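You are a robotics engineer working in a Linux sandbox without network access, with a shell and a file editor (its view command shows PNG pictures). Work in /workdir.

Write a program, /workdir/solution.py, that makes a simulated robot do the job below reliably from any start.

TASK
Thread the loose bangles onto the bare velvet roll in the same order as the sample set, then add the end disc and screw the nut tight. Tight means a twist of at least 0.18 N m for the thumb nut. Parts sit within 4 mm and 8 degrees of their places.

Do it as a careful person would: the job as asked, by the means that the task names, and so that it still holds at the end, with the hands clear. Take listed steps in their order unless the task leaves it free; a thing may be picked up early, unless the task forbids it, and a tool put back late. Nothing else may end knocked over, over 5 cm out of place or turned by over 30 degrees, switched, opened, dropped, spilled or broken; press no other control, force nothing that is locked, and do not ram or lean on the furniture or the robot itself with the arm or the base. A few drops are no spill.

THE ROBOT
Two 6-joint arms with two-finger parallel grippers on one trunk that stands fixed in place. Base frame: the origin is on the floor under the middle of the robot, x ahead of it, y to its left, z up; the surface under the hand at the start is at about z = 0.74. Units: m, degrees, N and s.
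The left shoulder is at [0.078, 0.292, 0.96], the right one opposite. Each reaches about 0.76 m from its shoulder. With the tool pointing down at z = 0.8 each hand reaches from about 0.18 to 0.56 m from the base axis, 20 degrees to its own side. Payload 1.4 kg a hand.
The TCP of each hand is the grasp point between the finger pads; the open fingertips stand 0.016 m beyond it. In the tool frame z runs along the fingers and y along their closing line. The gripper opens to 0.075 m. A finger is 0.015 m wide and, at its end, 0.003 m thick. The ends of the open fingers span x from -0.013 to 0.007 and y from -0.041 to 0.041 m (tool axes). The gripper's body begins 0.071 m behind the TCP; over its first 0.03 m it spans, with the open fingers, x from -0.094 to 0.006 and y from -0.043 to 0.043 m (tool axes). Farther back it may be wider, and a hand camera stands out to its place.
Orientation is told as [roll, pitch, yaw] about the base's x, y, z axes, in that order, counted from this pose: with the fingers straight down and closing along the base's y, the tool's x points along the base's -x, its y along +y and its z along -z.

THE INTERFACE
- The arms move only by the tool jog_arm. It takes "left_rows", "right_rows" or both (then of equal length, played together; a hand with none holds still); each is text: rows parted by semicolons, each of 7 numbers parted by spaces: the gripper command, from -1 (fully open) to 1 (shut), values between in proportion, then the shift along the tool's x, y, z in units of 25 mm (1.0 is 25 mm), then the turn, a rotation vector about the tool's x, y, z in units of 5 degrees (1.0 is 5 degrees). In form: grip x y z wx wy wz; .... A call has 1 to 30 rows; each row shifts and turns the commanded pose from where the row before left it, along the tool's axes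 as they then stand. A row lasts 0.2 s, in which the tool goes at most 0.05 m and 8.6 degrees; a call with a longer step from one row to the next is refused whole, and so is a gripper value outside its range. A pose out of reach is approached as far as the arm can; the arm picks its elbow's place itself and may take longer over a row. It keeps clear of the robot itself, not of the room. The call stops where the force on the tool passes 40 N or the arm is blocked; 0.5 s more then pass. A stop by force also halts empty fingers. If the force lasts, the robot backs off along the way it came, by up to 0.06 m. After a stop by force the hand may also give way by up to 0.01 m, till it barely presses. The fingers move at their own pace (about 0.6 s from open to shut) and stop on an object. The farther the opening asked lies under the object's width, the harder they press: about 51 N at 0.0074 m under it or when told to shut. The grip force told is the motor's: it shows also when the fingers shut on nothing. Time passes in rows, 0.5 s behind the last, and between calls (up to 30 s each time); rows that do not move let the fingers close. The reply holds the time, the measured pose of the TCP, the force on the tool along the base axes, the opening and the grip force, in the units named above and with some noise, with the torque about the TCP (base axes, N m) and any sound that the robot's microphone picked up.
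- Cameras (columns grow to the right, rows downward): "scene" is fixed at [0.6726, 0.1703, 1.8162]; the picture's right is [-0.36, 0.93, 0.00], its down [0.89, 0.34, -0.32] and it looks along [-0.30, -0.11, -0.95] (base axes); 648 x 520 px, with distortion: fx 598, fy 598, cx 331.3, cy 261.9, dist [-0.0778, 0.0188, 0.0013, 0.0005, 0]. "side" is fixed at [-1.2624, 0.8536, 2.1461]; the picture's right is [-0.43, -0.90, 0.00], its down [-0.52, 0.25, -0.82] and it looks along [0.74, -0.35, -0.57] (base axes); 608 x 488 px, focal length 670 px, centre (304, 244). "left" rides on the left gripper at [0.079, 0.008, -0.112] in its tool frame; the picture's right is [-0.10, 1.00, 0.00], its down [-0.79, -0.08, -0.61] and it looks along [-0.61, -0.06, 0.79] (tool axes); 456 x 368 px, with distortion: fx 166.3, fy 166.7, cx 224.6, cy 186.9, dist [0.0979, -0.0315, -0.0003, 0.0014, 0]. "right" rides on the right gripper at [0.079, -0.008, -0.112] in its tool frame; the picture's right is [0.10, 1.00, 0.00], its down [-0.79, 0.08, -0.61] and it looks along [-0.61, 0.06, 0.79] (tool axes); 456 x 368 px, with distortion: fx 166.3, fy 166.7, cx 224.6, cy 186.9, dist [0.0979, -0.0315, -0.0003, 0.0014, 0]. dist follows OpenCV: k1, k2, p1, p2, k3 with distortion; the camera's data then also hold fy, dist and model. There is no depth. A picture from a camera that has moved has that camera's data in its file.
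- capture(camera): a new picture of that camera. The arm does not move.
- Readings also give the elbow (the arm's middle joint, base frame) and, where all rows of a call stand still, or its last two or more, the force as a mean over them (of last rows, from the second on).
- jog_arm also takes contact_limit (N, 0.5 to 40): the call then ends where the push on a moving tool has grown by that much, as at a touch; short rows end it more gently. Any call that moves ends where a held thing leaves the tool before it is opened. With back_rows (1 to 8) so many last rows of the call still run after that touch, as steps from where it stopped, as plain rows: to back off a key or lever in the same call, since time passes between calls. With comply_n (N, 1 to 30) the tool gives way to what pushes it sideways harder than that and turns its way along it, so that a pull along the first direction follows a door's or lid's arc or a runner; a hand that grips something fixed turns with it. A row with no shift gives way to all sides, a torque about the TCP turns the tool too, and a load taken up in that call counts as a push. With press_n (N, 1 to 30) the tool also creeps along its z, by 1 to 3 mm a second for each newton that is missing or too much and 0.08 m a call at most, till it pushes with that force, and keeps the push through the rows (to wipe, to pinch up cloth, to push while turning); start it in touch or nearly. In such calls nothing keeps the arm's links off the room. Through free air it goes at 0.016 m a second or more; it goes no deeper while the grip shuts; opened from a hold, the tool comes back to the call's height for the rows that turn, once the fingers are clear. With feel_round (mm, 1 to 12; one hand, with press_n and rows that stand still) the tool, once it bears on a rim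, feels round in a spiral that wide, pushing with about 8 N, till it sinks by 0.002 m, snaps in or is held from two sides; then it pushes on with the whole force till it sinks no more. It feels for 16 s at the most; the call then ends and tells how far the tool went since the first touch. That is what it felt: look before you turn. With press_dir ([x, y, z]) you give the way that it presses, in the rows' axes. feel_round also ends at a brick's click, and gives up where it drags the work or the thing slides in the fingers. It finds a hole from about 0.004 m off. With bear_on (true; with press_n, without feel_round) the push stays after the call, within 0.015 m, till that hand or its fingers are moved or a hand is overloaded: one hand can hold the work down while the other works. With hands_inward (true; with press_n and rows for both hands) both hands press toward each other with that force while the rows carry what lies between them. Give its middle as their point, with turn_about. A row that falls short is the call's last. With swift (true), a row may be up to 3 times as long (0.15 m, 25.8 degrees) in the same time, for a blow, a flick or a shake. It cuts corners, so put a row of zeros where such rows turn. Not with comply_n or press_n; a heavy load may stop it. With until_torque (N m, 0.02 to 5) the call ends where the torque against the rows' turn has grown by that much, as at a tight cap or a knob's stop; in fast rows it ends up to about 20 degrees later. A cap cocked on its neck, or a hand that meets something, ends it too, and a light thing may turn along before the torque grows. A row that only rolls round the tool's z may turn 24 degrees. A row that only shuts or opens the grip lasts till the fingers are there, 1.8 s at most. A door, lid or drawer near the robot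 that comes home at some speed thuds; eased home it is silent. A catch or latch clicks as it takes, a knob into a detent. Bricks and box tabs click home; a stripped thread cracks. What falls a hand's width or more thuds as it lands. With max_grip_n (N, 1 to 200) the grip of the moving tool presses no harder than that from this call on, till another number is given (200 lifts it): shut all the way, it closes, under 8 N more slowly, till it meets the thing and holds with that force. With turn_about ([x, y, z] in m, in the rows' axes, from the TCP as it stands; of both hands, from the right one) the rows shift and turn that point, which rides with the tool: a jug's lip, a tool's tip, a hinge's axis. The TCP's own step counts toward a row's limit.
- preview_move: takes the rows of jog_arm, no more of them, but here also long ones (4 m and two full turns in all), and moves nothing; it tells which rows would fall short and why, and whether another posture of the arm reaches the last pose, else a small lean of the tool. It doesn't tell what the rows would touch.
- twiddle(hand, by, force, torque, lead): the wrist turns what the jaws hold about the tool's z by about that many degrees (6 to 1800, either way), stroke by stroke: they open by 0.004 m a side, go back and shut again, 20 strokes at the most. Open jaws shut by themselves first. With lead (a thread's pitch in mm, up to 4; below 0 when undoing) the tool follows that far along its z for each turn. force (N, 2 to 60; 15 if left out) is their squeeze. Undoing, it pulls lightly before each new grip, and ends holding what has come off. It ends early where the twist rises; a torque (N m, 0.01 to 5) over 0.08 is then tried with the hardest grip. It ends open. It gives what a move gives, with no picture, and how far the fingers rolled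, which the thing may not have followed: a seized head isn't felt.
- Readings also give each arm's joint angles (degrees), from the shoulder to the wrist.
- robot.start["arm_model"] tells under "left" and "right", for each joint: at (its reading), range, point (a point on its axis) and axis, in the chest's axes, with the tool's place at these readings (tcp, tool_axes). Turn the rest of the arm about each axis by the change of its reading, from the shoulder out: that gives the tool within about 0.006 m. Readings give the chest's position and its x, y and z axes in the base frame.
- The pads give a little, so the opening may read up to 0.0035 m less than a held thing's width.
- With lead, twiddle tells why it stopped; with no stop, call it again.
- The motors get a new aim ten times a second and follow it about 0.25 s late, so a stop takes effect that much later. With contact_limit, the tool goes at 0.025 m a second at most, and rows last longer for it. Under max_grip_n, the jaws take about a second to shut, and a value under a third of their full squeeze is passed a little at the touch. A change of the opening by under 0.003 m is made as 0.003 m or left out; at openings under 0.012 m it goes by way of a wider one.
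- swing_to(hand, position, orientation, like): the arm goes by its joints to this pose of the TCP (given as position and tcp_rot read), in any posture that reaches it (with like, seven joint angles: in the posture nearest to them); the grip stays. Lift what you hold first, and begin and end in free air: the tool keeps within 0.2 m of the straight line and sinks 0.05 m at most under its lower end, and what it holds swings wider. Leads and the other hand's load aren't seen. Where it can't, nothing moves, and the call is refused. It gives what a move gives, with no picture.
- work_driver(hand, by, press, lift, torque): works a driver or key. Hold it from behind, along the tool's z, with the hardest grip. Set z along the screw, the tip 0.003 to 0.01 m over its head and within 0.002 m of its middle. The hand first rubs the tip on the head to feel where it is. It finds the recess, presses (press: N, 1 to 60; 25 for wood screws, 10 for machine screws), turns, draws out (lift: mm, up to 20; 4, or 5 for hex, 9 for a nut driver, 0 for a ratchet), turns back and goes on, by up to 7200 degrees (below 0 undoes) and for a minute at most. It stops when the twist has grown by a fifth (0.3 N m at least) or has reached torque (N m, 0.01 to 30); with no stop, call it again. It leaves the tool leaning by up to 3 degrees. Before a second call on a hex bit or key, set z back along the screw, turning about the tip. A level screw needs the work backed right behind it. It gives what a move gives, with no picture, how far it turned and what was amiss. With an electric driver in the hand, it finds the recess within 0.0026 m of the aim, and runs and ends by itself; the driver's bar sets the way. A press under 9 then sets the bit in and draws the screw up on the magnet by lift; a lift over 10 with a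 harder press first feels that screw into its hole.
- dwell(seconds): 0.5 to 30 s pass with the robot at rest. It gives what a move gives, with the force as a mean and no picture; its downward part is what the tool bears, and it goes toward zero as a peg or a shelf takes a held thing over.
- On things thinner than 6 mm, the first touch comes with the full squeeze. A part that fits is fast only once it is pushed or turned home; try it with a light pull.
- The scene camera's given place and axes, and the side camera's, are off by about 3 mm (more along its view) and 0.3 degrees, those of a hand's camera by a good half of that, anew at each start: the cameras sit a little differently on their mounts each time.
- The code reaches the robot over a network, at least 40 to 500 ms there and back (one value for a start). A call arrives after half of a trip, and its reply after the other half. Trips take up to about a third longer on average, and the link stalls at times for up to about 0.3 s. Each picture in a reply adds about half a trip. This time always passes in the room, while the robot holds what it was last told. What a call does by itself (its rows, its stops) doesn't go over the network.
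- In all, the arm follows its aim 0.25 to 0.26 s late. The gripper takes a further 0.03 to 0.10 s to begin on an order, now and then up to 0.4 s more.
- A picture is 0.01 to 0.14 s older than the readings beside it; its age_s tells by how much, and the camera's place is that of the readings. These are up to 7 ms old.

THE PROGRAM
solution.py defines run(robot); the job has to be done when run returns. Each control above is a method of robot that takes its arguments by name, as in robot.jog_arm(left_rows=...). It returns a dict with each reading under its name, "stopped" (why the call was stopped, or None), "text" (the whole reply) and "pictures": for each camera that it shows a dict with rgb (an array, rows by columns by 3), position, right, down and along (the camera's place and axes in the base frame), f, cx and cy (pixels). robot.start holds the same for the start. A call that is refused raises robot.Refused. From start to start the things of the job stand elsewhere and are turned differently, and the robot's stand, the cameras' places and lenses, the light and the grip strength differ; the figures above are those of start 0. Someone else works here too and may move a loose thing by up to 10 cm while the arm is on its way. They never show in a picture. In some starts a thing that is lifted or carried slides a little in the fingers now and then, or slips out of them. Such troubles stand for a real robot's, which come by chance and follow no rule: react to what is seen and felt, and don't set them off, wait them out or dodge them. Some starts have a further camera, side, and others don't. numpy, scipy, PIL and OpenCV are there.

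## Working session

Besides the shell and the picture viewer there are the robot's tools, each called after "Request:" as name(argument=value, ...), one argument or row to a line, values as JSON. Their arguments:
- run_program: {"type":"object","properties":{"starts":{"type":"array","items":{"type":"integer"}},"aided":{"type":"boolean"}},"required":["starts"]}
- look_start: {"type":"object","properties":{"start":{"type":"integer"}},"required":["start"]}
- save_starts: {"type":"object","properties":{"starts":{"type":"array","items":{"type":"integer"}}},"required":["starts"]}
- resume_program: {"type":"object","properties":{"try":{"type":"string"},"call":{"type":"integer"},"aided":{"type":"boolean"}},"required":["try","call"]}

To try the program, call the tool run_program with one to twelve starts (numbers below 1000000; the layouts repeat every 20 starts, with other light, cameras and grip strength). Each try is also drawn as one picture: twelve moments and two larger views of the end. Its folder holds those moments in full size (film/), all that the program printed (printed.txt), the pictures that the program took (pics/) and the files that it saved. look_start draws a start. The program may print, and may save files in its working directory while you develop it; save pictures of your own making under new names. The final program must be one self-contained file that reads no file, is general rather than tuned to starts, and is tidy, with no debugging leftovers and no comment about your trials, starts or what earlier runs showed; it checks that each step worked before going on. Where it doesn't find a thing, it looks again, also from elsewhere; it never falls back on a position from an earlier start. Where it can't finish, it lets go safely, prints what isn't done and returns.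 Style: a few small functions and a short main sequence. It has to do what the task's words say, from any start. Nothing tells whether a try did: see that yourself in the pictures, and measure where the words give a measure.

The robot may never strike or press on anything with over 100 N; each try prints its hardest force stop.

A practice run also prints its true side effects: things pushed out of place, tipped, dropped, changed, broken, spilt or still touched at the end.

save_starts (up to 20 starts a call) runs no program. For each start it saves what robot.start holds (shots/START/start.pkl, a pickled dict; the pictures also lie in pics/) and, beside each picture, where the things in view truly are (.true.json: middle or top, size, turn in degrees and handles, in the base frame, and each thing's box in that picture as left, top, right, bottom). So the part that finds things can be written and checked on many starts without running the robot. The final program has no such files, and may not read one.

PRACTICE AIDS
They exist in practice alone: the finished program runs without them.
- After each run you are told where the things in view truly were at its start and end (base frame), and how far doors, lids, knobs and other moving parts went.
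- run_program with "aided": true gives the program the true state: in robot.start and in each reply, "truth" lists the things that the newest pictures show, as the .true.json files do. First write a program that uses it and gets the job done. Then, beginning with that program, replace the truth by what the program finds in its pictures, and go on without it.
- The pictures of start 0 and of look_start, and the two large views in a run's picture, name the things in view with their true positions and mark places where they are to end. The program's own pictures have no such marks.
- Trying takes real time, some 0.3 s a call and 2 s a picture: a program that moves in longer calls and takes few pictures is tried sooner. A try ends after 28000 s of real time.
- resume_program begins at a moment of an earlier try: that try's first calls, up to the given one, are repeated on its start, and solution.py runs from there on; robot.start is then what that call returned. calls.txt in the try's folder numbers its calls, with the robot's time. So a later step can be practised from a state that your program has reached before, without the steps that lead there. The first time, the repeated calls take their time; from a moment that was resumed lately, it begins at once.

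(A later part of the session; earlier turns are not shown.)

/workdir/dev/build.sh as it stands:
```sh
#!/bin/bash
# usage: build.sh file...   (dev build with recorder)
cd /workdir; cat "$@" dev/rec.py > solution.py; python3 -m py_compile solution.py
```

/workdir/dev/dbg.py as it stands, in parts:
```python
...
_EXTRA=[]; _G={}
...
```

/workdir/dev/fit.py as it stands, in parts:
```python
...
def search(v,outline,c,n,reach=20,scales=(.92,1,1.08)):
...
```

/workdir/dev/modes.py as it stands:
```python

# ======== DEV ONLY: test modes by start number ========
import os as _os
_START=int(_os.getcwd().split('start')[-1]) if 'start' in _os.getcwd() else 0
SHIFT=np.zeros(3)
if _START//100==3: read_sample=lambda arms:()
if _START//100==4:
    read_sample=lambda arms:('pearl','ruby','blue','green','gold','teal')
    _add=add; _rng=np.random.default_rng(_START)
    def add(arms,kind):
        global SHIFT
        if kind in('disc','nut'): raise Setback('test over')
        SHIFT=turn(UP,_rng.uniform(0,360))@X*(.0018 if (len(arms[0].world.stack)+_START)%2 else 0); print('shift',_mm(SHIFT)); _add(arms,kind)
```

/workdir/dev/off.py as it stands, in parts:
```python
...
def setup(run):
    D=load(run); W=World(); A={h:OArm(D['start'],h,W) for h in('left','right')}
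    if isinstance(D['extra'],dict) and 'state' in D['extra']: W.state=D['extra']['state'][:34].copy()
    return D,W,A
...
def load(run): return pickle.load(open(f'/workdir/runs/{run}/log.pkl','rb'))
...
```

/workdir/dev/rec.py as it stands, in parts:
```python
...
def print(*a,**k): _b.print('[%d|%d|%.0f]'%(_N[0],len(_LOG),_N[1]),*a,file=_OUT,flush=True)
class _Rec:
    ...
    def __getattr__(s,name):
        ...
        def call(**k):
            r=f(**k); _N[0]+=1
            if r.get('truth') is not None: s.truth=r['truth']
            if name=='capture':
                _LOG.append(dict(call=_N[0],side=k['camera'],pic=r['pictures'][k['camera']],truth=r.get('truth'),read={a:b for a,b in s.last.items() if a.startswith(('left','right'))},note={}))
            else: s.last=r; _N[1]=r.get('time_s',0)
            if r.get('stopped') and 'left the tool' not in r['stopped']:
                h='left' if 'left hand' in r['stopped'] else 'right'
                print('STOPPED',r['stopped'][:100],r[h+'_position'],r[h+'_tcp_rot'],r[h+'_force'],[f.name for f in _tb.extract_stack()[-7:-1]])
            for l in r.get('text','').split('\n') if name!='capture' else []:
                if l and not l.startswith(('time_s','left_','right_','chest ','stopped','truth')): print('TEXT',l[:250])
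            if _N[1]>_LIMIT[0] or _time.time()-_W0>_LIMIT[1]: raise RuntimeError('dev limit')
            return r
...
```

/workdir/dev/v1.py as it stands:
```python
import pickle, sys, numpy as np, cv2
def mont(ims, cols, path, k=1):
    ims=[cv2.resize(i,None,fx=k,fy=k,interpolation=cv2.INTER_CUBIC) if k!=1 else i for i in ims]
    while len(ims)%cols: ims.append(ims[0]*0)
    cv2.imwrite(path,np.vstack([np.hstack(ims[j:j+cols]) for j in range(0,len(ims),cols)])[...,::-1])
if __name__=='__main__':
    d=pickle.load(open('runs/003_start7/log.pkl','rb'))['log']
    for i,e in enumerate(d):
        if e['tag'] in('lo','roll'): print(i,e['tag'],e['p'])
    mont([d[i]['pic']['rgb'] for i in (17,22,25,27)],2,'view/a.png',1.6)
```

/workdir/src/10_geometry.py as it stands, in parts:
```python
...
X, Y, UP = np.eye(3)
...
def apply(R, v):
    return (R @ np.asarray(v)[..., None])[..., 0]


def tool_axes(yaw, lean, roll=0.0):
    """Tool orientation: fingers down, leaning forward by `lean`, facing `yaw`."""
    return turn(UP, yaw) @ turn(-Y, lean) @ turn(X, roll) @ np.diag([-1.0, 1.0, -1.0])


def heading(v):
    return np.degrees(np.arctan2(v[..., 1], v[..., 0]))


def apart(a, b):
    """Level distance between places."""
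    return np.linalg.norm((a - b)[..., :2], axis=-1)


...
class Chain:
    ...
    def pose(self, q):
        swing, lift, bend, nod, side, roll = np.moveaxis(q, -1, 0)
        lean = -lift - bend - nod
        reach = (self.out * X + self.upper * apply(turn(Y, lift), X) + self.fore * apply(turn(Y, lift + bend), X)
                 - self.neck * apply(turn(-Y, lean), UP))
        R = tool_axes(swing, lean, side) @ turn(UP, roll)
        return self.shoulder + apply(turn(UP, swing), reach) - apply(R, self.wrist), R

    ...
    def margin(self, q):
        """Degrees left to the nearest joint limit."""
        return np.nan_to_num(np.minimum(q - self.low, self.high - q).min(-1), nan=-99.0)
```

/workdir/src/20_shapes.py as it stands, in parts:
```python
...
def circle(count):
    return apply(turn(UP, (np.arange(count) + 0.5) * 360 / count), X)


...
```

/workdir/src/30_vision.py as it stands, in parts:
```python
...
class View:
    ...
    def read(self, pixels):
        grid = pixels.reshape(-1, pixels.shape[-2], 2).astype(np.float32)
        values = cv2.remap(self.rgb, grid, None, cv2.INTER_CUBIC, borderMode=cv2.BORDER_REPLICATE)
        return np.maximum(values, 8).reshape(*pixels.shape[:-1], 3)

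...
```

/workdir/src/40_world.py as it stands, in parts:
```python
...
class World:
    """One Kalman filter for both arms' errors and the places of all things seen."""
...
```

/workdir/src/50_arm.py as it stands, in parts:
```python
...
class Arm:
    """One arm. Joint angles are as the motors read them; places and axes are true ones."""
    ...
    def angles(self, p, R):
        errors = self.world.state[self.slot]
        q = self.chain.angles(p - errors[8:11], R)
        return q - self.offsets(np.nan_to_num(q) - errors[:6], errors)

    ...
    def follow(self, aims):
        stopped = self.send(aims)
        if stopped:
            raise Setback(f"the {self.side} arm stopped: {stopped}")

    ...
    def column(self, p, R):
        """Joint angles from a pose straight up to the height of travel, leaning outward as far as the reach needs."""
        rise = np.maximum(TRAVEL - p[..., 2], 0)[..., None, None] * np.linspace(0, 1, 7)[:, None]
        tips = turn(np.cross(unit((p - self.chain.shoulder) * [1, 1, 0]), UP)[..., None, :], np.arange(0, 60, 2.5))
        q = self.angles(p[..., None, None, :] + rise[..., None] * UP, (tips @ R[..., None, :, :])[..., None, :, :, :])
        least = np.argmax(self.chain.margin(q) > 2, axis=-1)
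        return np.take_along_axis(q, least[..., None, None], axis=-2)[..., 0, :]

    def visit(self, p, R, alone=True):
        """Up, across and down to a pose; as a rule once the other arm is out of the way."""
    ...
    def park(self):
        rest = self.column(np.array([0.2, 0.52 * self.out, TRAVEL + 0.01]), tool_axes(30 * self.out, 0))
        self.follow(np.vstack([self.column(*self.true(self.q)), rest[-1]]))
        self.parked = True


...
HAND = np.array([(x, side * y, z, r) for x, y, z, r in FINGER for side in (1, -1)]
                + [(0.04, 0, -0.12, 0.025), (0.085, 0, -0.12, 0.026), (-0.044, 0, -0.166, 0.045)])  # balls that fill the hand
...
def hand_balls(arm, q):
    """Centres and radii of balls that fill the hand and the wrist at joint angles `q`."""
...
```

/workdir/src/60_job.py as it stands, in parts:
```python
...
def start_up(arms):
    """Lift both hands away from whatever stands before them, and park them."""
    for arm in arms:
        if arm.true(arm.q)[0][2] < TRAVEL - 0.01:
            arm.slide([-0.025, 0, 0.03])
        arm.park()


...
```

Request:
run_program(
  starts=[401,402],
)

```text
start 401: the program ran to its end; ended at 129 s after 25 calls; force stops 0; side effects: none; picture: runs/026_start401/film.png
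truly, at the start (base frame, m): bare bangle roll middle [0.397, 0.064, 0.841], turned -113.0 degrees; gold chain bangle middle [0.212, -0.189, 0.756], turned 35.0 degrees; teal silk bangle middle [0.357, 0.311, 0.757], turned -91.0 degrees; pearl bangle middle [0.335, -0.355, 0.751], turned -168.0 degrees; blue silk bangle middle [0.214, 0.1, 0.757], turned -89.0 degrees; green silk bangle middle [0.206, 0.009, 0.756], turned -179.0 degrees; broad ruby bangle middle [0.506, 0.214, 0.762], turned 28.0 degrees; green silk bangle middle [0.44, 0.422, 0.745], turned -100.0 degrees; blue silk bangle middle [0.329, -0.155, 0.757], turned -74.0 degrees; pearl bangle middle [0.355, 0.216, 0.756], turned -91.0 degrees; teal silk bangle middle [0.213, -0.286, 0.757], turned 0.0 degrees; gold chain bangle middle [0.212, 0.237, 0.756], turned 70.0 degrees; end disc middle [0.34, 0.424, 0.745], turned -73.0 degrees; thumb nut middle [0.278, -0.007, 0.761], turned -74.0 degrees; sample bangle set middle [0.446, -0.206, 0.847], turned -91.0 degrees; bangle set board middle [0.351, 0.011, 0.745], turned -91.0 degrees
truly, at the end (base frame, m): bare bangle roll middle [0.397, 0.064, 0.841], turned -113.0 degrees; gold chain bangle middle [0.212, -0.189, 0.756], turned 35.0 degrees; teal silk bangle middle [0.357, 0.311, 0.757], turned -91.0 degrees; pearl bangle middle [0.335, -0.355, 0.751], turned -168.0 degrees; blue silk bangle middle [0.214, 0.1, 0.757], turned -89.0 degrees; green silk bangle middle [0.206, 0.009, 0.756], turned -179.0 degrees; broad ruby bangle middle [0.506, 0.214, 0.762], turned 28.0 degrees; green silk bangle middle [0.44, 0.422, 0.745], turned -100.0 degrees; blue silk bangle middle [0.329, -0.155, 0.757], turned -74.0 degrees; pearl bangle middle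 [0.355, 0.216, 0.756], turned -91.0 degrees; teal silk bangle middle [0.213, -0.286, 0.757], turned 0.0 degrees; gold chain bangle middle [0.212, 0.237, 0.756], turned 70.0 degrees; end disc middle [0.34, 0.424, 0.745], turned -73.0 degrees; thumb nut middle [0.278, -0.007, 0.761], turned -74.0 degrees; sample bangle set middle [0.446, -0.206, 0.847], turned -91.0 degrees; bangle set board middle [0.351, 0.011, 0.745], turned -91.0 degrees

start 402: the program ran to its end; ended at 135 s after 25 calls; force stops 0; side effects: none; picture: runs/026_start402/film.png
truly, at the start (base frame, m): bare bangle roll middle [0.389, 0.029, 0.841], turned 85.0 degrees; gold chain bangle middle [0.245, -0.23, 0.756], turned -90.0 degrees; teal silk bangle middle [0.23, 0.372, 0.746], turned -103.0 degrees; pearl bangle middle [0.444, -0.403, 0.749], turned -17.0 degrees; blue silk bangle middle [0.209, 0.034, 0.757], turned -25.0 degrees; green silk bangle middle [0.327, -0.213, 0.756], turned 6.0 degrees; broad ruby bangle middle [0.543, 0.236, 0.752], turned 117.0 degrees; green silk bangle middle [0.245, 0.275, 0.756], turned -90.0 degrees; blue silk bangle middle [0.276, -0.131, 0.757], turned -176.0 degrees; pearl bangle middle [0.345, 0.18, 0.756], turned -90.0 degrees; teal silk bangle middle [0.234, -0.36, 0.757], turned 81.0 degrees; gold chain bangle middle [0.245, 0.18, 0.756], turned -90.0 degrees; end disc middle [0.331, 0.348, 0.751], turned 136.0 degrees; thumb nut middle [0.326, -0.065, 0.761], turned 84.0 degrees; bangle set board middle [0.345, -0.025, 0.745], turned -90.0 degrees; sample bangle set middle [0.444, -0.24, 0.847], turned -90.0 degrees
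truly, at the end (base frame, m): bare bangle roll middle [0.389, 0.029, 0.841], turned 85.0 degrees; gold chain bangle middle [0.245, -0.23, 0.756], turned -90.0 degrees; teal silk bangle middle [0.23, 0.372, 0.746], turned -103.0 degrees; pearl bangle middle [0.444, -0.403, 0.749], turned -17.0 degrees; blue silk bangle middle [0.209, 0.034, 0.757], turned -25.0 degrees; green silk bangle middle [0.327, -0.213, 0.756], turned 6.0 degrees; broad ruby bangle middle [0.543, 0.236, 0.752], turned 117.0 degrees; green silk bangle middle [0.245, 0.275, 0.756], turned -90.0 degrees; blue silk bangle middle [0.276, -0.131, 0.757], turned -176.0 degrees; pearl bangle middle [0.345, 0.18, 0.756], turned -90.0 degrees; teal silk bangle middle [0.234, -0.36, 0.757], turned 81.0 degrees; gold chain bangle middle [0.245, 0.18, 0.756], turned -90.0 degrees; end disc middle [0.331, 0.348, 0.751], turned 136.0 degrees; thumb nut middle [0.326, -0.065, 0.761], turned 84.0 degrees; sample bangle set middle [0.444, -0.24, 0.847], turned -90.0 degrees; bangle set board middle [0.345, -0.025, 0.745], turned -90.0 degrees
```

```bash
cd /workdir; cut -c1-300 runs/026_start40*/out.txt
```

```text
[1|0|6] TEXT left joints allow a turn about the tool's z of: [100.0, -150.0]
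[2|0|7] TEXT right joints allow a turn about the tool's z of: [120.0, -120.0]
[3|0|13] TEXT right joints allow a turn about the tool's z of: [150.0, -90.0]
[4|0|19] TEXT left joints allow a turn about the tool's z of: [120.0, -120.0]
[5|0|21] TEXT left joints allow a turn about the tool's z of: [120.0, -120.0]
[5|0|21] left (0.45, 0.42, 0.85) [0.451  0.4207 0.8558] [ 16. -60.  82. -34.   2.  -2.] [ 17. -60.  82. -34.   2.  -2.] top [ 16. -63.  53.  -2.   2.  -2.]
[6|0|28] TEXT left joints allow a turn about the tool's z of: [130.0, -100.0]
[7|0|32] TEXT left joints allow a turn about the tool's z of: [140.0, -100.0]
[7|0|32] left (0.338, -0.157, 0.85) [ 0.3391 -0.16    0.8592] [-59. -29.  27. -12.   7. -21.] [-59. -29.  25. -11.   7. -21.] top [-59. -42.  20.  -5.   7. -21.]
[8|0|39] TEXT left joints allow a turn about the tool's z of: [130.0, -110.0]
[9|0|43] TEXT left joints allow a turn about the tool's z of: [120.0, -120.0]
[9|0|43] left (0.45, 0.42, 0.85) [0.4518 0.4197 0.8567] [ 16. -60.  82. -34.   2.  -2.] [ 16. -61.  82. -34.   2.  -3.] top [ 16. -63.  53.  -2.   2.  -2.]
[10|0|50] TEXT left joints allow a turn about the tool's z of: [170.0, -60.0]
[11|0|56] TEXT left joints allow a turn about the tool's z of: [20.0, -20.0]
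[11|0|56] left (0.22, -0.19, 0.85) [ 0.2226 -0.1921  0.8572] [-68. -30.  29.   2.   6. -98.] [-68. -30.  28.   3.   5. -97.] top [-68. -48.  30.   4.   4. -98.]
[12|0|63] TEXT left joints allow a turn about the tool's z of: [180.0, -60.0]
[13|0|69] TEXT left joints allow a turn about the tool's z of: [110.0, -140.0]
[14|0|70] TEXT left joints allow a turn about the tool's z of: [100.0, -150.0]
[15|0|77] TEXT right joints allow a turn about the tool's z of: [110.0, -130.0]
[16|0|79] TEXT right joints allow a turn about the tool's z of: [110.0, -130.0]
[16|0|79] right (0.43, -0.4, 0.85) [ 0.4321 -0.4     0.8559] [-14. -65.  90. -38.  -4.  10.] [-15. -66.  90. -38.  -3.   9.] top [-14. -70.  63.  -6.  -4.  10.]
[17|0|86] TEXT right joints allow a turn about the tool's z of: [110.0, -120.0]
[18|0|91] TEXT right joints allow a turn about the tool's z of: [120.0, -120.0]
[18|0|91] right (0.232, 0.183, 0.85) [0.232  0.1829 0.8552] [ 71. -27.  23.  -6.  -1.   1.] [ 71. -28.  25.  -7.  -2.   1.] top [ 71. -45.  25.  -5.  -1.   1.]
[19|0|97] TEXT right joints allow a turn about the tool's z of: [110.0, -130.0]
[20|0|102] TEXT right joints allow a turn about the tool's z of: [110.0, -130.0]
[20|0|102] right (0.43, -0.4, 0.85) [ 0.4323 -0.399   0.8557] [-14. -65.  90. -38.  -4.  10.] [-14. -66.  90. -38.  -4.   9.] top [-14. -70.  63.  -6.  -4.  10.]
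[21|0|109] TEXT right joints allow a turn about the tool's z of: [80.0, -160.0]
[22|0|115] TEXT right joints allow a turn about the tool's z of: [50.0, -10.0]
[22|0|115] right (0.232, 0.183, 0.85) [0.2329 0.1832 0.8535] [ 68. -25.  19.   3.  -5.  67.] [ 68. -25.  19.   3.  -5.  67.] top [ 68. -43.  21.   4.  -4.  67.]
[23|0|121] TEXT right joints allow a turn about the tool's z of: [80.0, -160.0]
[24|0|128] TEXT right hand out of reach, approached as far as the arm can: row 29 (row 29: the arm would meet the robot's body; short by 0.01 m and 0.0 degrees)
[24|0|128] TEXT right joints allow a turn about the tool's z of: [120.0, -110.0]
[25|0|128] TEXT right hand out of reach, approached as far as the arm can: row 1 (row 1: the arm would meet the robot's body; short by 0.01 m and 0.0 degrees)
[25|0|128] TEXT right joints allow a turn about the tool's z of: [120.0, -110.0]
[25|0|128] right (0.222, -0.287, 0.82) [ 0.2238 -0.2876  0.9133] [  6. -95. 136. -43.  -1.   0.] [   6. -107.  121.  -16.   -2.    0.] top [   6. -108.  102.    4.   -1.    0.]
[25|0|128] cpu 0 wall 102
[1|0|7] TEXT left joints allow a turn about the tool's z of: [90.0, -150.0]
[2|0|13] TEXT right joints allow a turn about the tool's z of: [130.0, -110.0]
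[3|0|16] TEXT right joints allow a turn about the tool's z of: [150.0, -100.0]
[4|0|22] TEXT left joints allow a turn about the tool's z of: [120.0, -120.0]
[5|0|25] TEXT left joints allow a turn about the tool's z of: [120.0, -120.0]
[5|0|25] left (0.45, 0.42, 0.85) [0.4513 0.421  0.8565] [ 17. -63.  85. -44.  -0.  -1.] [ 18. -63.  85. -43.  -0.  -1.] top [ 17. -66.  56. -11.  -0.  -1.]
[6|0|31] TEXT left joints allow a turn about the tool's z of: [130.0, -100.0]
[7|0|36] TEXT left joints allow a turn about the tool's z of: [140.0, -90.0]
[7|0|36] left (0.338, -0.157, 0.85) [ 0.3384 -0.1585  0.8559] [-60. -26.  20. -15.   6. -21.] [-60. -27.  21. -15.   5. -21.] top [-60. -43.  21. -13.   6. -21.]
[8|0|42] TEXT left joints allow a turn about the tool's z of: [120.0, -110.0]
[9|0|46] TEXT left joints allow a turn about the tool's z of: [120.0, -120.0]
[9|0|46] left (0.45, 0.42, 0.85) [0.4513 0.4211 0.8572] [ 17. -63.  85. -44.  -0.  -1.] [ 17. -64.  85. -43.   0.  -1.] top [ 17. -66.  56. -11.  -0.  -1.]
[10|0|53] TEXT left joints allow a turn about the tool's z of: [170.0, -70.0]
[11|0|60] TEXT left joints allow a turn about the tool's z of: [10.0, -10.0]
[11|0|60] left (0.22, -0.19, 0.85) [ 0.2229 -0.1913  0.8563] [-69. -25.  19.   1.   4. -99.] [-69. -26.  18.   1.   4. -98.] top [-69. -42.  18.   4.   3. -99.]
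[12|0|67] TEXT left joints allow a turn about the tool's z of: [170.0, -60.0]
[13|0|74] TEXT left joints allow a turn about the tool's z of: [100.0, -140.0]
[14|0|75] TEXT left joints allow a turn about the tool's z of: [90.0, -150.0]
[15|0|82] TEXT right joints allow a turn about the tool's z of: [110.0, -130.0]
[16|0|84] TEXT right joints allow a turn about the tool's z of: [110.0, -130.0]
[16|0|84] right (0.43, -0.4, 0.85) [ 0.4313 -0.4015  0.8559] [-16. -63.  86. -39.  -1.  11.] [-16. -64.  86. -39.  -1.  10.] top [-16. -67.  58.  -6.  -1.  11.]
[17|0|91] TEXT right joints allow a turn about the tool's z of: [110.0, -120.0]
[18|0|96] TEXT right joints allow a turn about the tool's z of: [120.0, -120.0]
[18|0|96] right (0.232, 0.183, 0.85) [0.2324 0.1849 0.8549] [ 69. -28.  25. -10.   2.   1.] [ 69. -29.  25. -10.   2.   1.] top [ 69. -46.  24.  -7.   2.   1.]
[19|0|102] TEXT right joints allow a turn about the tool's z of: [110.0, -130.0]
[20|0|108] TEXT right joints allow a turn about the tool's z of: [110.0, -130.0]
[20|0|108] right (0.43, -0.4, 0.85) [ 0.4309 -0.4007  0.8561] [-16. -63.  86. -39.  -1.  11.] [-16. -64.  86. -38.  -1.  10.] top [-16. -67.  58.  -6.  -1.  11.]
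[21|0|114] TEXT right joints allow a turn about the tool's z of: [70.0, -160.0]
[22|0|120] TEXT right joints allow a turn about the tool's z of: [50.0, -10.0]
[22|0|120] right (0.232, 0.183, 0.85) [0.2334 0.1817 0.8578] [ 66. -26.  21.  -0.  -2.  68.] [ 65. -28.  23.  -1.  -2.  68.] top [ 65. -43.  20.   2.  -1.  68.]
[23|0|126] TEXT right joints allow a turn about the tool's z of: [80.0, -160.0]
[24|0|133] TEXT right joints allow a turn about the tool's z of: [120.0, -130.0]
[25|0|135] TEXT right hand out of reach, approached as far as the arm can: row 5 (row 5: the arm would meet the robot's body; short by 0.011 m and 0.0 degrees)
[25|0|135] TEXT right joints allow a turn about the tool's z of: [130.0, -130.0]
[25|0|135] right (0.222, -0.287, 0.82) [ 0.223  -0.2877  0.8755] [  3. -94. 133. -44.   2.  -0.] [   3. -102.  125.  -28.    1.   -0.] top [   3. -106.   99.    2.    2.   -0.]
[25|0|135] cpu 0 wall 102
```

```bash
cd /workdir; cat > dev/x_body.py <<'E'

def run(robot):
    global _EXTRA
    world = World(); arms = [Arm(robot, side, world) for side in ("left", "right")]
    arms[0].other, arms[1].other = arms[::-1]
    start_up(arms); arm=arms[_START%2]; o=arm.out; rng=np.random.default_rng(_START); R0=robot._r
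    arm.visit(np.array([.33,.2*o,1.0]),tool_axes(0,0))
    while len(_EXTRA)<450:
        p=np.array([rng.uniform(.17,.27),o*rng.uniform(-.3,.55),.75]); R=tool_axes(heading(p-arm.chain.shoulder)+rng.uniform(-110,110),rng.uniform(0,36))
        col=arm.column(p+.2*UP,R)[::-1]; down=arm.angles(p+np.linspace(.2,0,21)[:,None]*UP,R)
        if arm.chain.margin(np.vstack([col,down])).min()<2: continue
        aims=np.vstack([np.linspace(arm.aim,col[0],9),col[3],down[1:]]); P,A=arm.chain.pose(aims); back=A[:-1].transpose(0,2,1)
        rows=np.column_stack([np.full(len(back),-1),apply(back,np.diff(P,axis=0))/.025,Rotation.from_matrix(back@A[1:]).as_rotvec(degrees=True)/5])
        try: t=R0.preview_move(**{arm.side+'_rows':';'.join(' '.join('%.5f'%v for v in r) for r in rows)})['text']
        except robot.Refused as e: t='REFUSED '+str(e)
        _EXTRA.append((arm.side,aims,t))
    # falling short, and what resets the commanded pose
    p=np.array([.215,.287*o,.8]); R=tool_axes(0,2)
    arm.visit(p,R); print(arm.aim.round(1),arm.q.round(1),arm.reply['position'])
    q0=arm.q; arm.aim=arm.q; arm.follow([arm.q]*3); print('still',(arm.q-q0).round(1))
    r=robot.swing_to(hand=arm.side,position=arm.reply['position'],orientation=arm.reply['tcp_rot']); arm.read(r); print('swing',(arm.q-q0).round(1)); arm.aim=q0
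    arm.park(); print(arm.aim.round(1),arm.q.round(1))
E
sed -i "s/'chest ','stopped','truth')/'chest ','stopped','truth','left joints allow','right joints allow')/" dev/rec.py; bash dev/build.sh src/*.py dev/dbg.py dev/modes.py dev/x_body.py
```

```text
(no output)
```

Request:
run_program(
  starts=[0,7],
)

```text
start 0: the program ran to its end; ended at 190 s after 460 calls; force stops 0; side effects: none; picture: runs/027_start0/film.png
truly, at the start (base frame, m): bare bangle roll middle [0.375, 0.025, 0.841], turned -90.0 degrees; gold chain bangle middle [0.238, -0.109, 0.756], turned -123.0 degrees; teal silk bangle middle [0.321, 0.429, 0.746], turned 128.0 degrees; pearl bangle middle [0.352, -0.334, 0.753], turned -178.0 degrees; blue silk bangle middle [0.268, 0.146, 0.757], turned -173.0 degrees; green silk bangle middle [0.345, -0.18, 0.756], turned -90.0 degrees; broad ruby bangle middle [0.498, 0.164, 0.762], turned 31.0 degrees; green silk bangle middle [0.245, 0.325, 0.756], turned -90.0 degrees; blue silk bangle middle [0.395, -0.076, 0.757], turned -2.0 degrees; pearl bangle middle [0.361, 0.165, 0.756], turned 161.0 degrees; teal silk bangle middle [0.245, -0.275, 0.757], turned -90.0 degrees; gold chain bangle middle [0.24, 0.245, 0.756], turned 98.0 degrees; end disc middle [0.424, 0.319, 0.756], turned 116.0 degrees; thumb nut middle [0.245, 0.025, 0.761], turned -90.0 degrees; sample bangle set middle [0.444, -0.19, 0.847], turned -90.0 degrees; bangle set board middle [0.345, 0.025, 0.745], turned -90.0 degrees
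truly, at the end (base frame, m): bare bangle roll middle [0.375, 0.025, 0.841], turned -90.0 degrees; gold chain bangle middle [0.238, -0.109, 0.756], turned -123.0 degrees; teal silk bangle middle [0.321, 0.429, 0.746], turned 128.0 degrees; pearl bangle middle [0.352, -0.334, 0.753], turned -178.0 degrees; blue silk bangle middle [0.268, 0.146, 0.757], turned -173.0 degrees; green silk bangle middle [0.345, -0.18, 0.756], turned -90.0 degrees; broad ruby bangle middle [0.498, 0.164, 0.762], turned 31.0 degrees; green silk bangle middle [0.245, 0.325, 0.756], turned -90.0 degrees; blue silk bangle middle [0.395, -0.076, 0.757], turned -2.0 degrees; pearl bangle middle [0.361, 0.165, 0.756], turned 161.0 degrees; teal silk bangle middle [0.245, -0.275, 0.757], turned -90.0 degrees; gold chain bangle middle [0.24, 0.245, 0.756], turned 98.0 degrees; end disc middle [0.424, 0.319, 0.756], turned 116.0 degrees; thumb nut middle [0.245, 0.025, 0.761], turned -90.0 degrees; sample bangle set middle [0.444, -0.19, 0.847], turned -90.0 degrees

start 7: the program ran to its end; ended at 189 s after 460 calls; force stops 0; side effects: none; picture: runs/027_start7/film.png
truly, at the start (base frame, m): bare bangle roll middle [0.495, -0.164, 0.841], turned 151.0 degrees; gold chain bangle middle [0.345, -0.33, 0.756], turned -90.0 degrees; teal silk bangle middle [0.508, 0.268, 0.746], turned 118.0 degrees; pearl bangle middle [0.511, -0.525, 0.745], turned -94.0 degrees; blue silk bangle middle [0.308, -0.045, 0.757], turned -126.0 degrees; green silk bangle middle [0.439, -0.376, 0.756], turned -8.0 degrees; broad ruby bangle middle [0.563, -0.006, 0.763], turned 26.0 degrees; green silk bangle middle [0.409, 0.266, 0.745], turned 84.0 degrees; blue silk bangle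 middle [0.367, -0.244, 0.757], turned -177.0 degrees; pearl bangle middle [0.432, -0.009, 0.756], turned -27.0 degrees; teal silk bangle middle [0.326, -0.428, 0.757], turned 72.0 degrees; gold chain bangle middle [0.345, 0.08, 0.756], turned -90.0 degrees; end disc middle [0.545, 0.175, 0.756], turned -90.0 degrees; thumb nut middle [0.384, -0.145, 0.761], turned 15.0 degrees; sample bangle set middle [0.544, -0.34, 0.847], turned -90.0 degrees; bangle set board middle [0.445, -0.125, 0.745], turned -90.0 degrees
truly, at the end (base frame, m): bare bangle roll middle [0.495, -0.164, 0.841], turned 151.0 degrees; gold chain bangle middle [0.345, -0.33, 0.756], turned -90.0 degrees; teal silk bangle middle [0.508, 0.268, 0.746], turned 118.0 degrees; pearl bangle middle [0.511, -0.525, 0.745], turned -94.0 degrees; blue silk bangle middle [0.308, -0.045, 0.757], turned -126.0 degrees; green silk bangle middle [0.439, -0.376, 0.756], turned -8.0 degrees; broad ruby bangle middle [0.563, -0.006, 0.763], turned 26.0 degrees; green silk bangle middle [0.409, 0.266, 0.745], turned 84.0 degrees; blue silk bangle middle [0.367, -0.244, 0.757], turned -177.0 degrees; pearl bangle middle [0.432, -0.009, 0.756], turned -27.0 degrees; teal silk bangle middle [0.326, -0.428, 0.757], turned 72.0 degrees; gold chain bangle middle [0.345, 0.08, 0.756], turned -90.0 degrees; end disc middle [0.545, 0.175, 0.756], turned -90.0 degrees; thumb nut middle [0.384, -0.145, 0.761], turned 15.0 degrees; sample bangle set middle [0.544, -0.34, 0.847], turned -90.0 degrees
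```

```bash
cd /workdir; cut -c1-220 runs/027_start*/out.txt; python3 - <<'E'
import sys,re; sys.path.insert(0,'dev')
from off import *
D=load('027_start0'); print(Counter(re.sub(r'[\d.]+','N',t)[:200] for _,_,t in D['extra']).most_common(6)); print([t for _,_,t in D['extra'] if 'body' in t][0])
E
```

```text
[6|0|180] TEXT left hand out of reach, approached as far as the arm can: row 30 (row 30: the arm would meet the robot's body; short by 0.012 m and 0.0 degrees)
[7|0|181] TEXT left hand out of reach, approached as far as the arm can: row 1 (row 1: the arm would meet the robot's body; short by 0.011 m and 0.0 degrees)
[7|0|181] [ -3.9 -90.8 137.  -48.2   0.1  -3.9] [  -3.8 -105.7  120.3  -16.6    0.1   -3.9] [0.2166, 0.2869, 0.9088]
[8|0|182] still [0. 0. 0. 0. 0. 0.]
[9|0|183] swing [-0.1 -0.1 -0.   0.1  0.  -0.1]
[10|0|190] [ 53.6 -83.6  77.2   6.4   0.   23.6] [ 53.3 -84.1  77.8   6.3   0.   23.3]
[10|0|190] cpu 1 wall 317
[6|0|178] TEXT right hand out of reach, approached as far as the arm can: row 1 (row 1: the arm would meet the robot's body; short by 0.012 m and 0.0 degrees)
[6|0|178] [  3.8 -90.7 136.9 -48.2  -0.1   3.8] [   3.9 -105.8  121.3  -17.8   -0.1    4. ] [0.2158, -0.2863, 0.9045]
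[7|0|179] still [ 0.1  0.   0.  -0.  -0.1  0.1]
[8|0|180] swing [ 0.1  0.  -0.  -0.  -0.   0.1]
[10|0|189] [-53.6 -83.5  77.1   6.4   0.  -23.6] [-53.5 -84.1  77.7   6.1  -0.1 -23.5]
[10|0|189] cpu 1 wall 325
[('every row is in reach', 130), ("left hand would fall short: row N, N, N, N, N, N, N, N, N, N, N, N, N (row N: the arm would meet the robot's body; short by N m and N degrees; no clear posture reaches the last pose from here)", 63), ("left hand would fall short: row N, N, N, N, N, N (row N: the arm would meet the robot's body; short by N m and N degrees; no clear posture reaches the last pose from here; it does with the tool turned", 26), ("left hand would fall short: row N, N, N, N, N, N, N (row N: the arm would meet the robot's body; short by N m and N degrees; no clear posture reaches the last pose from here; it does with the tool tur", 19), ("left hand would fall short: row N, N, N, N, N (row N: the arm would meet the robot's body; short by N m and N degrees; no clear posture reaches the last pose from here; it does with the tool turned by", 17), ("left hand would fall short: row N, N, N, N, N, N, N, N (row N: the arm would meet the robot's body; short by N m and N degrees; no clear posture reaches the last pose from here; it does with the tool ", 17)]
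left hand would fall short: row 23, 24, 25, 26, 27, 28, 29 (row 23: the arm would meet the robot's body; short by 0.008 m and 0.0 degrees; no clear posture reaches the last pose from here; it does with the tool turned by [-7.0, 29.0, 0.0] degrees about the base axes)
```

```bash
cd /workdir; cat > dev/e6.py <<'E'
import re
from off import *
from scipy.optimize import minimize
data=[]
for run in('027_start0','027_start7'):
    D,W,A=setup(run)
    for side,aims,t in D['extra']:
        a=A[side]; m=re.search(r'\(row (\d+): (.*?);',t)
        if t.startswith('REF') or (m and 'body' not in m.group(2)): continue
        n=int(m.group(1)) if m else 99
        if n<11: continue
        for i in range(10,min(n+1,len(aims))):
            if i>=min(n,len(aims))-3 or i%4==0:
                p,R=a.chain.pose(aims[i]); data.append((hand_balls(a,aims[i])[0]*[1,a.out,1],i==n,p*[1,a.out,1],R,aims[i],a.out))
B=np.array([d[0] for d in data]); bad=np.array([d[1] for d in data]); r=hand_balls(a,aims[0])[1]; print(len(B),bad.sum())
def gaps(x):
    box=np.linalg.norm((np.abs(B)-x[:3]).clip(0),axis=-1)-r
    base=np.hypot((apart(B,np.array([.06,.3,0]))-x[3]).clip(0),(B[...,2]-x[4]).clip(0))-r
    return box,base
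x=np.array([.16,.44,.852,.04,1.0]); box,base=gaps(x); g=np.minimum(box,base)
im=np.full((700,1400,3),255,np.uint8)
for b,c,k,j in zip(box.min(1),base.min(1),bad,g.argmin(1)): cv2.circle(im,(int(150+b*8000),int(600-c*5000)),3 if k else 2,(255,0,0) if k else (0,160,0),-1)
cv2.line(im,(150,0),(150,700),(0,0,0)); cv2.line(im,(0,600),(1400,600),(0,0,0)); mont([im],1,'view/a.png')
for j in np.unique(g.argmin(1)):
    for nm,G in(('box',box),('base',base)):
        s=(g.argmin(1)==j)&(G.min(1)==g.min(1))
        if (s&bad).sum()>2: print(j,(HAND[j] if j<len(HAND) else 'motor'),nm,(s&bad).sum(),'bad',np.percentile(g.min(1)[s&bad]*1000,[10,50,90,100]).round(),'ok',np.percentile(g.min(1)[s&~bad]*1000,[0,5]).round())
pickle.dump(data,open('dev/body.pkl','wb'))
E
python3 dev/e6.py
```

```text
5642 641
0 [-0.009   0.0395  0.012   0.004 ] box 14 bad [-1.  2.  3.  3.] ok [-4.  5.]
1 [-0.009  -0.0395  0.012   0.004 ] box 10 bad [1. 2. 4. 4.] ok [-0.  5.]
2 [0.003  0.0395 0.012  0.004 ] box 69 bad [ 2.  2.  5. 22.] ok [ 4. 12.]
3 [ 0.003  -0.0395  0.012   0.004 ] box 74 bad [2. 2. 4. 8.] ok [ 3. 12.]
4 [-0.02   0.044 -0.01   0.009] box 11 bad [-4. -1.  3.  3.] ok [-6.  1.]
5 [-0.02  -0.044 -0.01   0.009] box 10 bad [-7. -1.  0.  0.] ok [-1.  3.]
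6 [ 0.     0.044 -0.01   0.008] box 22 bad [-1.  3.  5.  7.] ok [1. 4.]
7 [ 0.    -0.044 -0.01   0.008] box 23 bad [1. 3. 4. 7.] ok [1. 5.]
8 [-0.04   0.046 -0.03   0.01 ] box 14 bad [-1.  1.  7.  8.] ok [-5. -2.]
9 [-0.04  -0.046 -0.03   0.01 ] box 13 bad [1. 3. 6. 9.] ok [2. 5.]
10 [-0.005  0.046 -0.035  0.012] box 25 bad [1. 4. 6. 8.] ok [-2.  6.]
11 [-0.005 -0.046 -0.035  0.012] box 15 bad [1. 4. 6. 9.] ok [4. 5.]
12 [-0.075  0.05  -0.06   0.016] box 7 bad [-0.  3.  4.  5.] ok [6. 8.]
13 [-0.075 -0.05  -0.06   0.016] box 21 bad [ 1.  4.  7. 11.] ok [3. 6.]
14 [-0.04   0.05  -0.06   0.016] box 3 bad [-6.  1.  1.  1.] ok [ 4. 11.]
15 [-0.04  -0.05  -0.06   0.016] box 4 bad [0. 4. 5. 5.] ok [-0.  0.]
16 [-0.005  0.05  -0.06   0.016] box 14 bad [3. 4. 7. 8.] ok [-1.  4.]
16 [-0.005  0.05  -0.06   0.016] base 5 bad [20. 23. 26. 27.] ok [18. 19.]
17 [-0.005 -0.05  -0.06   0.016] box 19 bad [-1.  4.  6.  7.] ok [-2.  2.]
23 [ 0.085  0.    -0.12   0.026] box 225 bad [-15. -11.  -7.   4.] ok [-23.  -6.]
23 [ 0.085  0.    -0.12   0.026] base 39 bad [-3.  5. 16. 25.] ok [-11.   4.]
```

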